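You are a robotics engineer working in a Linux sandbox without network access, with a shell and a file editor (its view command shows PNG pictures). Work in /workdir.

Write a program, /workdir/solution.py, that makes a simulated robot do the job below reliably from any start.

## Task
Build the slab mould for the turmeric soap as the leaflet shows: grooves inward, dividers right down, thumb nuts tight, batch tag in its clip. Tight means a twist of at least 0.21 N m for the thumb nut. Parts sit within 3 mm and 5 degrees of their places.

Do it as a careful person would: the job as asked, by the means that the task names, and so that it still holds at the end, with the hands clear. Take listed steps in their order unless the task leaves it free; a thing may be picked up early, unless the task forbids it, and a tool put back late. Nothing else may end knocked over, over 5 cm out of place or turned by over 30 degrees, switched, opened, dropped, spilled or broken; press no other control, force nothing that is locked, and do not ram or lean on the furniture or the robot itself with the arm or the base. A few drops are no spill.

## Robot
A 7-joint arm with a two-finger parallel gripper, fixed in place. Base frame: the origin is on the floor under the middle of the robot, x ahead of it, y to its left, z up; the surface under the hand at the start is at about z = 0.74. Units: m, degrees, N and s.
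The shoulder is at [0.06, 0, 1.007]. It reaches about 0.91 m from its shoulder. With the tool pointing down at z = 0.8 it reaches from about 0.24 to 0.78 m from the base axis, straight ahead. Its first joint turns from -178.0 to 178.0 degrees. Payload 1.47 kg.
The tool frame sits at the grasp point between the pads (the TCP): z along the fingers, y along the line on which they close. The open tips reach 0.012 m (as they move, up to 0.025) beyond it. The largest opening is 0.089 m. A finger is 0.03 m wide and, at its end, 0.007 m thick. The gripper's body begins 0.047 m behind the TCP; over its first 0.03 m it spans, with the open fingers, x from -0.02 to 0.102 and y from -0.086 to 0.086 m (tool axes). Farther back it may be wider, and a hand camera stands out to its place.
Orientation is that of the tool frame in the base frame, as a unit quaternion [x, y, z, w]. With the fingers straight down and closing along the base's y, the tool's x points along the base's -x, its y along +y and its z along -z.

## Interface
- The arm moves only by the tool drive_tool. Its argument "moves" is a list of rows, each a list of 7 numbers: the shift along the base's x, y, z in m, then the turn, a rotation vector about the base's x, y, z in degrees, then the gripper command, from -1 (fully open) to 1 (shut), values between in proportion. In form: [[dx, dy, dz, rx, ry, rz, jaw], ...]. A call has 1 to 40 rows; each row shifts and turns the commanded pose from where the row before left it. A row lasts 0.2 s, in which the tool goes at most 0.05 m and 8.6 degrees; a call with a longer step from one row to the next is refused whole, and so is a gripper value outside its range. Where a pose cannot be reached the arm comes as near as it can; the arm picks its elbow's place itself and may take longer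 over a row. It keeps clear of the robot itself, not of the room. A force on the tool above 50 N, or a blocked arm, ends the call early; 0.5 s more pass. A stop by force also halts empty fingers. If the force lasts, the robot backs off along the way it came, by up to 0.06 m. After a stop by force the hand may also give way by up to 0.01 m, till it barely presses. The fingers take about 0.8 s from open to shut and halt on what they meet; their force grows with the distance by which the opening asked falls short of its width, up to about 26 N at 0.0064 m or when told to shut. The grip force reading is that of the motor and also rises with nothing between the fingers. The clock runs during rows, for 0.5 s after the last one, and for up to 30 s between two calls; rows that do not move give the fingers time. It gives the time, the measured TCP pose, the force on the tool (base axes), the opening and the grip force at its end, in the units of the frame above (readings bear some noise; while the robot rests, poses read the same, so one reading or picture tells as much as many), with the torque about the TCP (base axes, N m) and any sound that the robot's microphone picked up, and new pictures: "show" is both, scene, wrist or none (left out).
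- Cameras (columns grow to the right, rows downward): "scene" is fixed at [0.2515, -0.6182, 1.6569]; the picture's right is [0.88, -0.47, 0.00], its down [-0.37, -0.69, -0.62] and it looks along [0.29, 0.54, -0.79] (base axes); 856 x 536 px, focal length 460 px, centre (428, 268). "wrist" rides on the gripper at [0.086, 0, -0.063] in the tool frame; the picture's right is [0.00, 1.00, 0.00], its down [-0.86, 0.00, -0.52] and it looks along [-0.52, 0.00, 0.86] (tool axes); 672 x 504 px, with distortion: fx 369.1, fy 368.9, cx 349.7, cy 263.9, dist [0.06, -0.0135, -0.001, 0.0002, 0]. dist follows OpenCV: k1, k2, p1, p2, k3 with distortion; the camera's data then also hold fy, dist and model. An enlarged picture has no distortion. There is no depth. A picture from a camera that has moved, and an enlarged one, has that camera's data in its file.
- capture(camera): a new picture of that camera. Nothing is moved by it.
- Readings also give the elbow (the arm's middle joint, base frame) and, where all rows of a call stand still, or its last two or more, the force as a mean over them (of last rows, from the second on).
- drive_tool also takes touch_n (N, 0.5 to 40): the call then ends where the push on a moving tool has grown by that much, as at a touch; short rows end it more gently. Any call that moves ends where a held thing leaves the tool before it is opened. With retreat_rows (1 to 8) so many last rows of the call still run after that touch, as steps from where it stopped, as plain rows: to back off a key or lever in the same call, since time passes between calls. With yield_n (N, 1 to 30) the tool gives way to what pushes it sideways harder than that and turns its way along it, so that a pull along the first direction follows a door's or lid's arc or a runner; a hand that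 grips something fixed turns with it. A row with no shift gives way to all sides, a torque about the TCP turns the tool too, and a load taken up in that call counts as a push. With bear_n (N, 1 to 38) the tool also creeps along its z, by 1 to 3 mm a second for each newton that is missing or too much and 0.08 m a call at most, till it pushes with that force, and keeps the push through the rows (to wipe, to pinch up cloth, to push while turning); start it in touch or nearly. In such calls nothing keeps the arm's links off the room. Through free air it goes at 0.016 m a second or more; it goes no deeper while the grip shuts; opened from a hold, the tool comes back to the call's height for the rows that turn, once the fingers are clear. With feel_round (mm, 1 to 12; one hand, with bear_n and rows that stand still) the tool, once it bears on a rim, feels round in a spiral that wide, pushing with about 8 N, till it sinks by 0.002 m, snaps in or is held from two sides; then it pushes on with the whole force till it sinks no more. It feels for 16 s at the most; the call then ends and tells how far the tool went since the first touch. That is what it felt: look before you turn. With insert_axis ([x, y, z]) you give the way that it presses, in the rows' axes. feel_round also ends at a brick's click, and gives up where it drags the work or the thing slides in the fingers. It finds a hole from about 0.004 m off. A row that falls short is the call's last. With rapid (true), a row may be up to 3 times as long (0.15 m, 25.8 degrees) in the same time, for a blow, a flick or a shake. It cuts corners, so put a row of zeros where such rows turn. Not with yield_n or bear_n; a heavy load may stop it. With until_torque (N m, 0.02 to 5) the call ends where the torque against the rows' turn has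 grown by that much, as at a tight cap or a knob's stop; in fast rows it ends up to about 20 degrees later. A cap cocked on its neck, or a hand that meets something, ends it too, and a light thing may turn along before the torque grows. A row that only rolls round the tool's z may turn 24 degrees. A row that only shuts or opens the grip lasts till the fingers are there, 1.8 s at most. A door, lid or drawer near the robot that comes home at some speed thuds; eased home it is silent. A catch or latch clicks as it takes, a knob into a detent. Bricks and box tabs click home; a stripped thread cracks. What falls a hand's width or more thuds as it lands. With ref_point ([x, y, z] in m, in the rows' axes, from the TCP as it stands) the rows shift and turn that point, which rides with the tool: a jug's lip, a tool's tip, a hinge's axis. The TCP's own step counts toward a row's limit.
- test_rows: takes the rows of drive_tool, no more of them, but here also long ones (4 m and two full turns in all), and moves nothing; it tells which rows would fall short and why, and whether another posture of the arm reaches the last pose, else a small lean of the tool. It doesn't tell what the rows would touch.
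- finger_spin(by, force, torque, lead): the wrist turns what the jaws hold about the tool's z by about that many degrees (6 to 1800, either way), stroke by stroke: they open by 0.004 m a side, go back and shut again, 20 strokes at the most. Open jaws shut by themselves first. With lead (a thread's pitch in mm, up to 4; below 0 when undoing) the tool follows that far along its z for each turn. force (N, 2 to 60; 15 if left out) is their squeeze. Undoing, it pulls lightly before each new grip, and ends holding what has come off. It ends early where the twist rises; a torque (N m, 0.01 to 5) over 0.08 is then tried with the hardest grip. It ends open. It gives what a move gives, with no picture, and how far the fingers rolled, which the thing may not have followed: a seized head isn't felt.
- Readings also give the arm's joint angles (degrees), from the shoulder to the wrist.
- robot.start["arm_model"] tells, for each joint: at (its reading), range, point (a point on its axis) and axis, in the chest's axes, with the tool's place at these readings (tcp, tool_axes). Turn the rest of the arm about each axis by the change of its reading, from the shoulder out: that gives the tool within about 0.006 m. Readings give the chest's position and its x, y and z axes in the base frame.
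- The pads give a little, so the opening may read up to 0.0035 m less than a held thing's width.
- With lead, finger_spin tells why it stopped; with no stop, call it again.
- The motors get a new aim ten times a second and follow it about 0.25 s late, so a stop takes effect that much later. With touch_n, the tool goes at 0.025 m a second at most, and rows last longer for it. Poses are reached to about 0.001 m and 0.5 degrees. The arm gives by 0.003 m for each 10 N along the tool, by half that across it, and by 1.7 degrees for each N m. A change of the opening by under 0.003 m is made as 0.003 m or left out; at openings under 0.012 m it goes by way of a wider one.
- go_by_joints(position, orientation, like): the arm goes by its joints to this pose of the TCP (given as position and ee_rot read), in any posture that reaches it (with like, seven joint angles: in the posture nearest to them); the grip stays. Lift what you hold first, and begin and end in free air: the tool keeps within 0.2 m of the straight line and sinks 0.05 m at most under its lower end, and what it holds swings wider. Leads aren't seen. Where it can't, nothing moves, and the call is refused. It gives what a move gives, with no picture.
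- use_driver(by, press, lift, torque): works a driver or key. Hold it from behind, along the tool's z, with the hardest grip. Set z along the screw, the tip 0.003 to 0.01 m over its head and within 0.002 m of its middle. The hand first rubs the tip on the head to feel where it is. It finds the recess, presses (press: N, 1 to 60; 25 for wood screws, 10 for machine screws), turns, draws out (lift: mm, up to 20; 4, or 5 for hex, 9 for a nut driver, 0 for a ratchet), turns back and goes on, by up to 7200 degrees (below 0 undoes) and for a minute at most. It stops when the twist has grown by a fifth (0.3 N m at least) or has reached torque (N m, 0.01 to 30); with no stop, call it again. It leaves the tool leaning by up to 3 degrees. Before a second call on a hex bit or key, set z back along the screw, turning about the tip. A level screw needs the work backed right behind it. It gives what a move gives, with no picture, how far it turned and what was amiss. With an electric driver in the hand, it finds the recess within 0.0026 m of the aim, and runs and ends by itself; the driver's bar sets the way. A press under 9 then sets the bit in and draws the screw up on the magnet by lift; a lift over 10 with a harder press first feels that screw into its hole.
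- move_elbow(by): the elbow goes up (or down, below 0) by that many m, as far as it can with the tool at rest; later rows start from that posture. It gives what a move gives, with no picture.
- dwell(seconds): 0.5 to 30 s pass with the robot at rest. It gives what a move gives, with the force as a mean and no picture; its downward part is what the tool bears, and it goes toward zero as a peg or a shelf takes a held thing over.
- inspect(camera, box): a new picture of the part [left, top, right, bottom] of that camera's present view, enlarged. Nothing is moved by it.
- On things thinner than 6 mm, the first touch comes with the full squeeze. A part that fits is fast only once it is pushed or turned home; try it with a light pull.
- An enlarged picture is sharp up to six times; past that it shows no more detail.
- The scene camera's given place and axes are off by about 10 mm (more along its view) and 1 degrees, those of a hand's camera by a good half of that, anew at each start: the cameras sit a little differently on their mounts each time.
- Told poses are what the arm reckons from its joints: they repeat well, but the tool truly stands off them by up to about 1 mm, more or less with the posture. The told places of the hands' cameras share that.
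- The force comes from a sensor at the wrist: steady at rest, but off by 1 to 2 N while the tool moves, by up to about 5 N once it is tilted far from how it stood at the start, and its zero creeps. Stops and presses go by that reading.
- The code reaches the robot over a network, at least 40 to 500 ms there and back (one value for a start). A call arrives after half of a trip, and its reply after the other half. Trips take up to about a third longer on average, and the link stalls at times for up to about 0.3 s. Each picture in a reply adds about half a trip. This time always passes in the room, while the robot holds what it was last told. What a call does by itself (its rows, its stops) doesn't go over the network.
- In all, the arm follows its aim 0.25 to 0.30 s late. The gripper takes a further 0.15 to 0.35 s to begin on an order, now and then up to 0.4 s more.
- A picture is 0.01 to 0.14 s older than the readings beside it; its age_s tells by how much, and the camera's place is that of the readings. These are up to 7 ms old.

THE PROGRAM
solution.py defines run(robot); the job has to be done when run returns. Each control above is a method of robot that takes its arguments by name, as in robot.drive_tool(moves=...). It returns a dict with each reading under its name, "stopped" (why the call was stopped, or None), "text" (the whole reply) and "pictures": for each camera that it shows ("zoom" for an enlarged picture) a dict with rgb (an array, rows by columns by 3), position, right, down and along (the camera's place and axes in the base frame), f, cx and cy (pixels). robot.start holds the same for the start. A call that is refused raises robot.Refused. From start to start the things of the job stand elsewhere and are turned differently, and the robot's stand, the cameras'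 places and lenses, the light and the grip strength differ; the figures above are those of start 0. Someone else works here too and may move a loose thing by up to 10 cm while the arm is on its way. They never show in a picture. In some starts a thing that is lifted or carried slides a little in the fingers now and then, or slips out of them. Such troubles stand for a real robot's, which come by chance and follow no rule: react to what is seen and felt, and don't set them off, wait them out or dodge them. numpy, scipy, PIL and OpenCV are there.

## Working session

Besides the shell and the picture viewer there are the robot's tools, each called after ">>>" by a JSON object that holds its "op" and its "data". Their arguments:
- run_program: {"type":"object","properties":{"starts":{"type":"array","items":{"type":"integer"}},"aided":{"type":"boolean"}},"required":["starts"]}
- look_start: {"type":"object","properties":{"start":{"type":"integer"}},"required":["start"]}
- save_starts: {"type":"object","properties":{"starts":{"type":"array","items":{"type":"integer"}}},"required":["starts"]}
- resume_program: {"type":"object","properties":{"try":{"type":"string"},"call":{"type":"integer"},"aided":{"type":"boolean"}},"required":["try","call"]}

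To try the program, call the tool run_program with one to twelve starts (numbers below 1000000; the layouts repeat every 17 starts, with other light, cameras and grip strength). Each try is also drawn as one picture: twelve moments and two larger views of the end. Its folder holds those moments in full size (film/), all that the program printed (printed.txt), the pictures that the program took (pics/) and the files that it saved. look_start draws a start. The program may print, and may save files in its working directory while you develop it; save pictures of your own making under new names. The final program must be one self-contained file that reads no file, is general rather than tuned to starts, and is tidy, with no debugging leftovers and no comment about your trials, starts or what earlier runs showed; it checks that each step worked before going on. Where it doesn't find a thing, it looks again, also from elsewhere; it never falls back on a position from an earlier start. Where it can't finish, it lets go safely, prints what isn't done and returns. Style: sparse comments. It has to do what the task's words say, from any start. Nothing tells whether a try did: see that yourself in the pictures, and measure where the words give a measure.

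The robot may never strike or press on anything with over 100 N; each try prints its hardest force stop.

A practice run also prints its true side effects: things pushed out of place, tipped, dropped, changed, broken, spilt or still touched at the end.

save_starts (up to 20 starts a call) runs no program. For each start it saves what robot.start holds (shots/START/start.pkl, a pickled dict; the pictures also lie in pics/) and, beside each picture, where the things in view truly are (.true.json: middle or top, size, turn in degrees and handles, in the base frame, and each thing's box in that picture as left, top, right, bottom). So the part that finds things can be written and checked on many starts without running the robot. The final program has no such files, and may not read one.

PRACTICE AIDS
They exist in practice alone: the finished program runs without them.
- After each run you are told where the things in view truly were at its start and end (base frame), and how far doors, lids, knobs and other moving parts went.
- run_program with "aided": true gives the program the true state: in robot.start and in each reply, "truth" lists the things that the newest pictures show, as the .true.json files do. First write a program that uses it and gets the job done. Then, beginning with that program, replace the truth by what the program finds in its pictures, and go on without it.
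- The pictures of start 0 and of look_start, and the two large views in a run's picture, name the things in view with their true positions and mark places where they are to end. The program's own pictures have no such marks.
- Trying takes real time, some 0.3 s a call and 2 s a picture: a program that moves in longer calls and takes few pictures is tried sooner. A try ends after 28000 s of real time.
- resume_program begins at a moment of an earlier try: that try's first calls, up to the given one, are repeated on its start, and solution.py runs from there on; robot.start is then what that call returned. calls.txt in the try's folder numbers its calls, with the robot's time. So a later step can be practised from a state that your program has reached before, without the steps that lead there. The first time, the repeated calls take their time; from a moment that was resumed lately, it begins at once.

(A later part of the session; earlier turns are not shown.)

View /tmp/g.png

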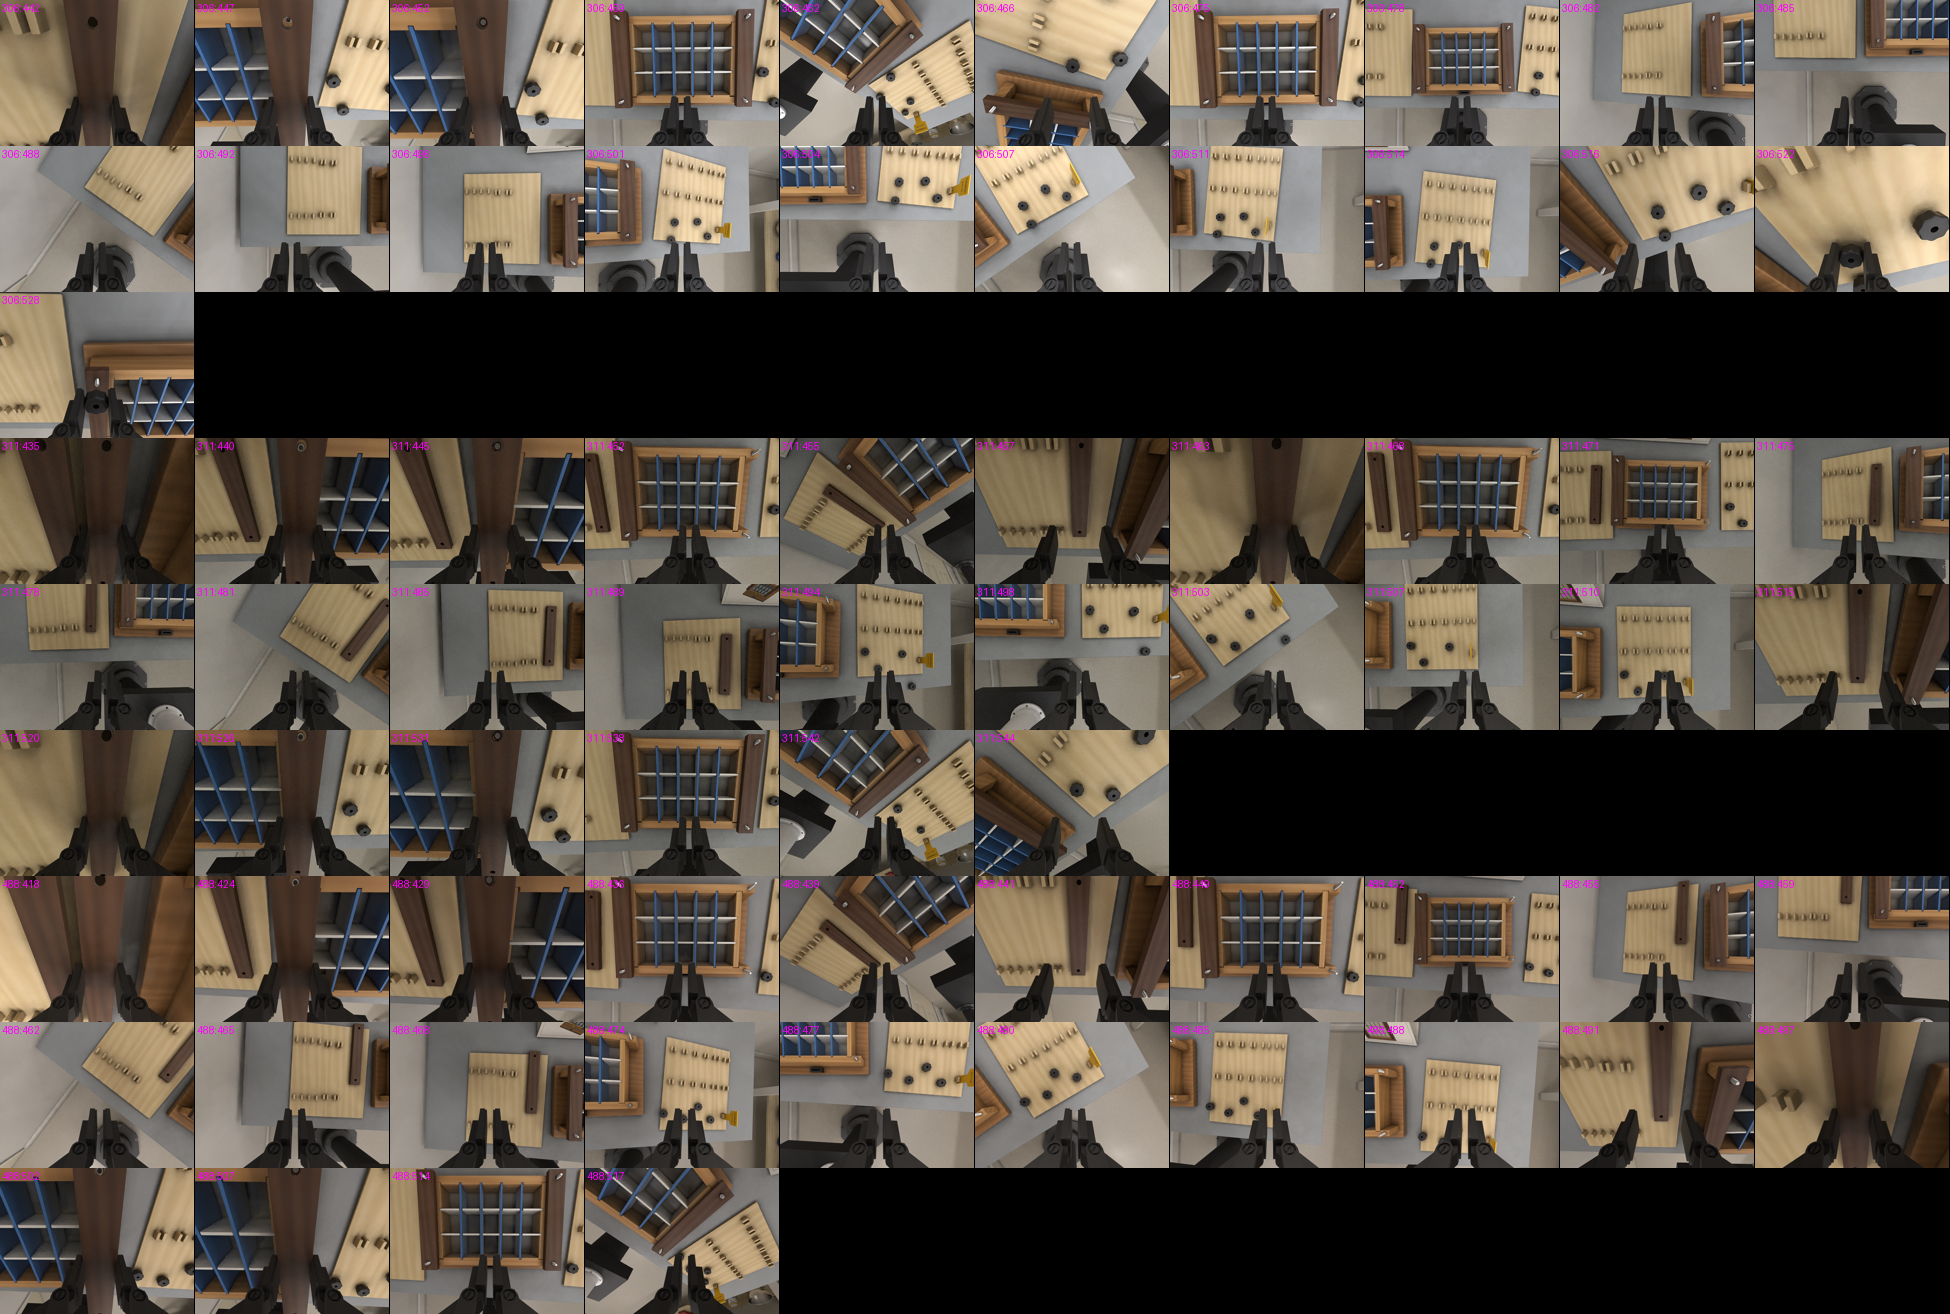

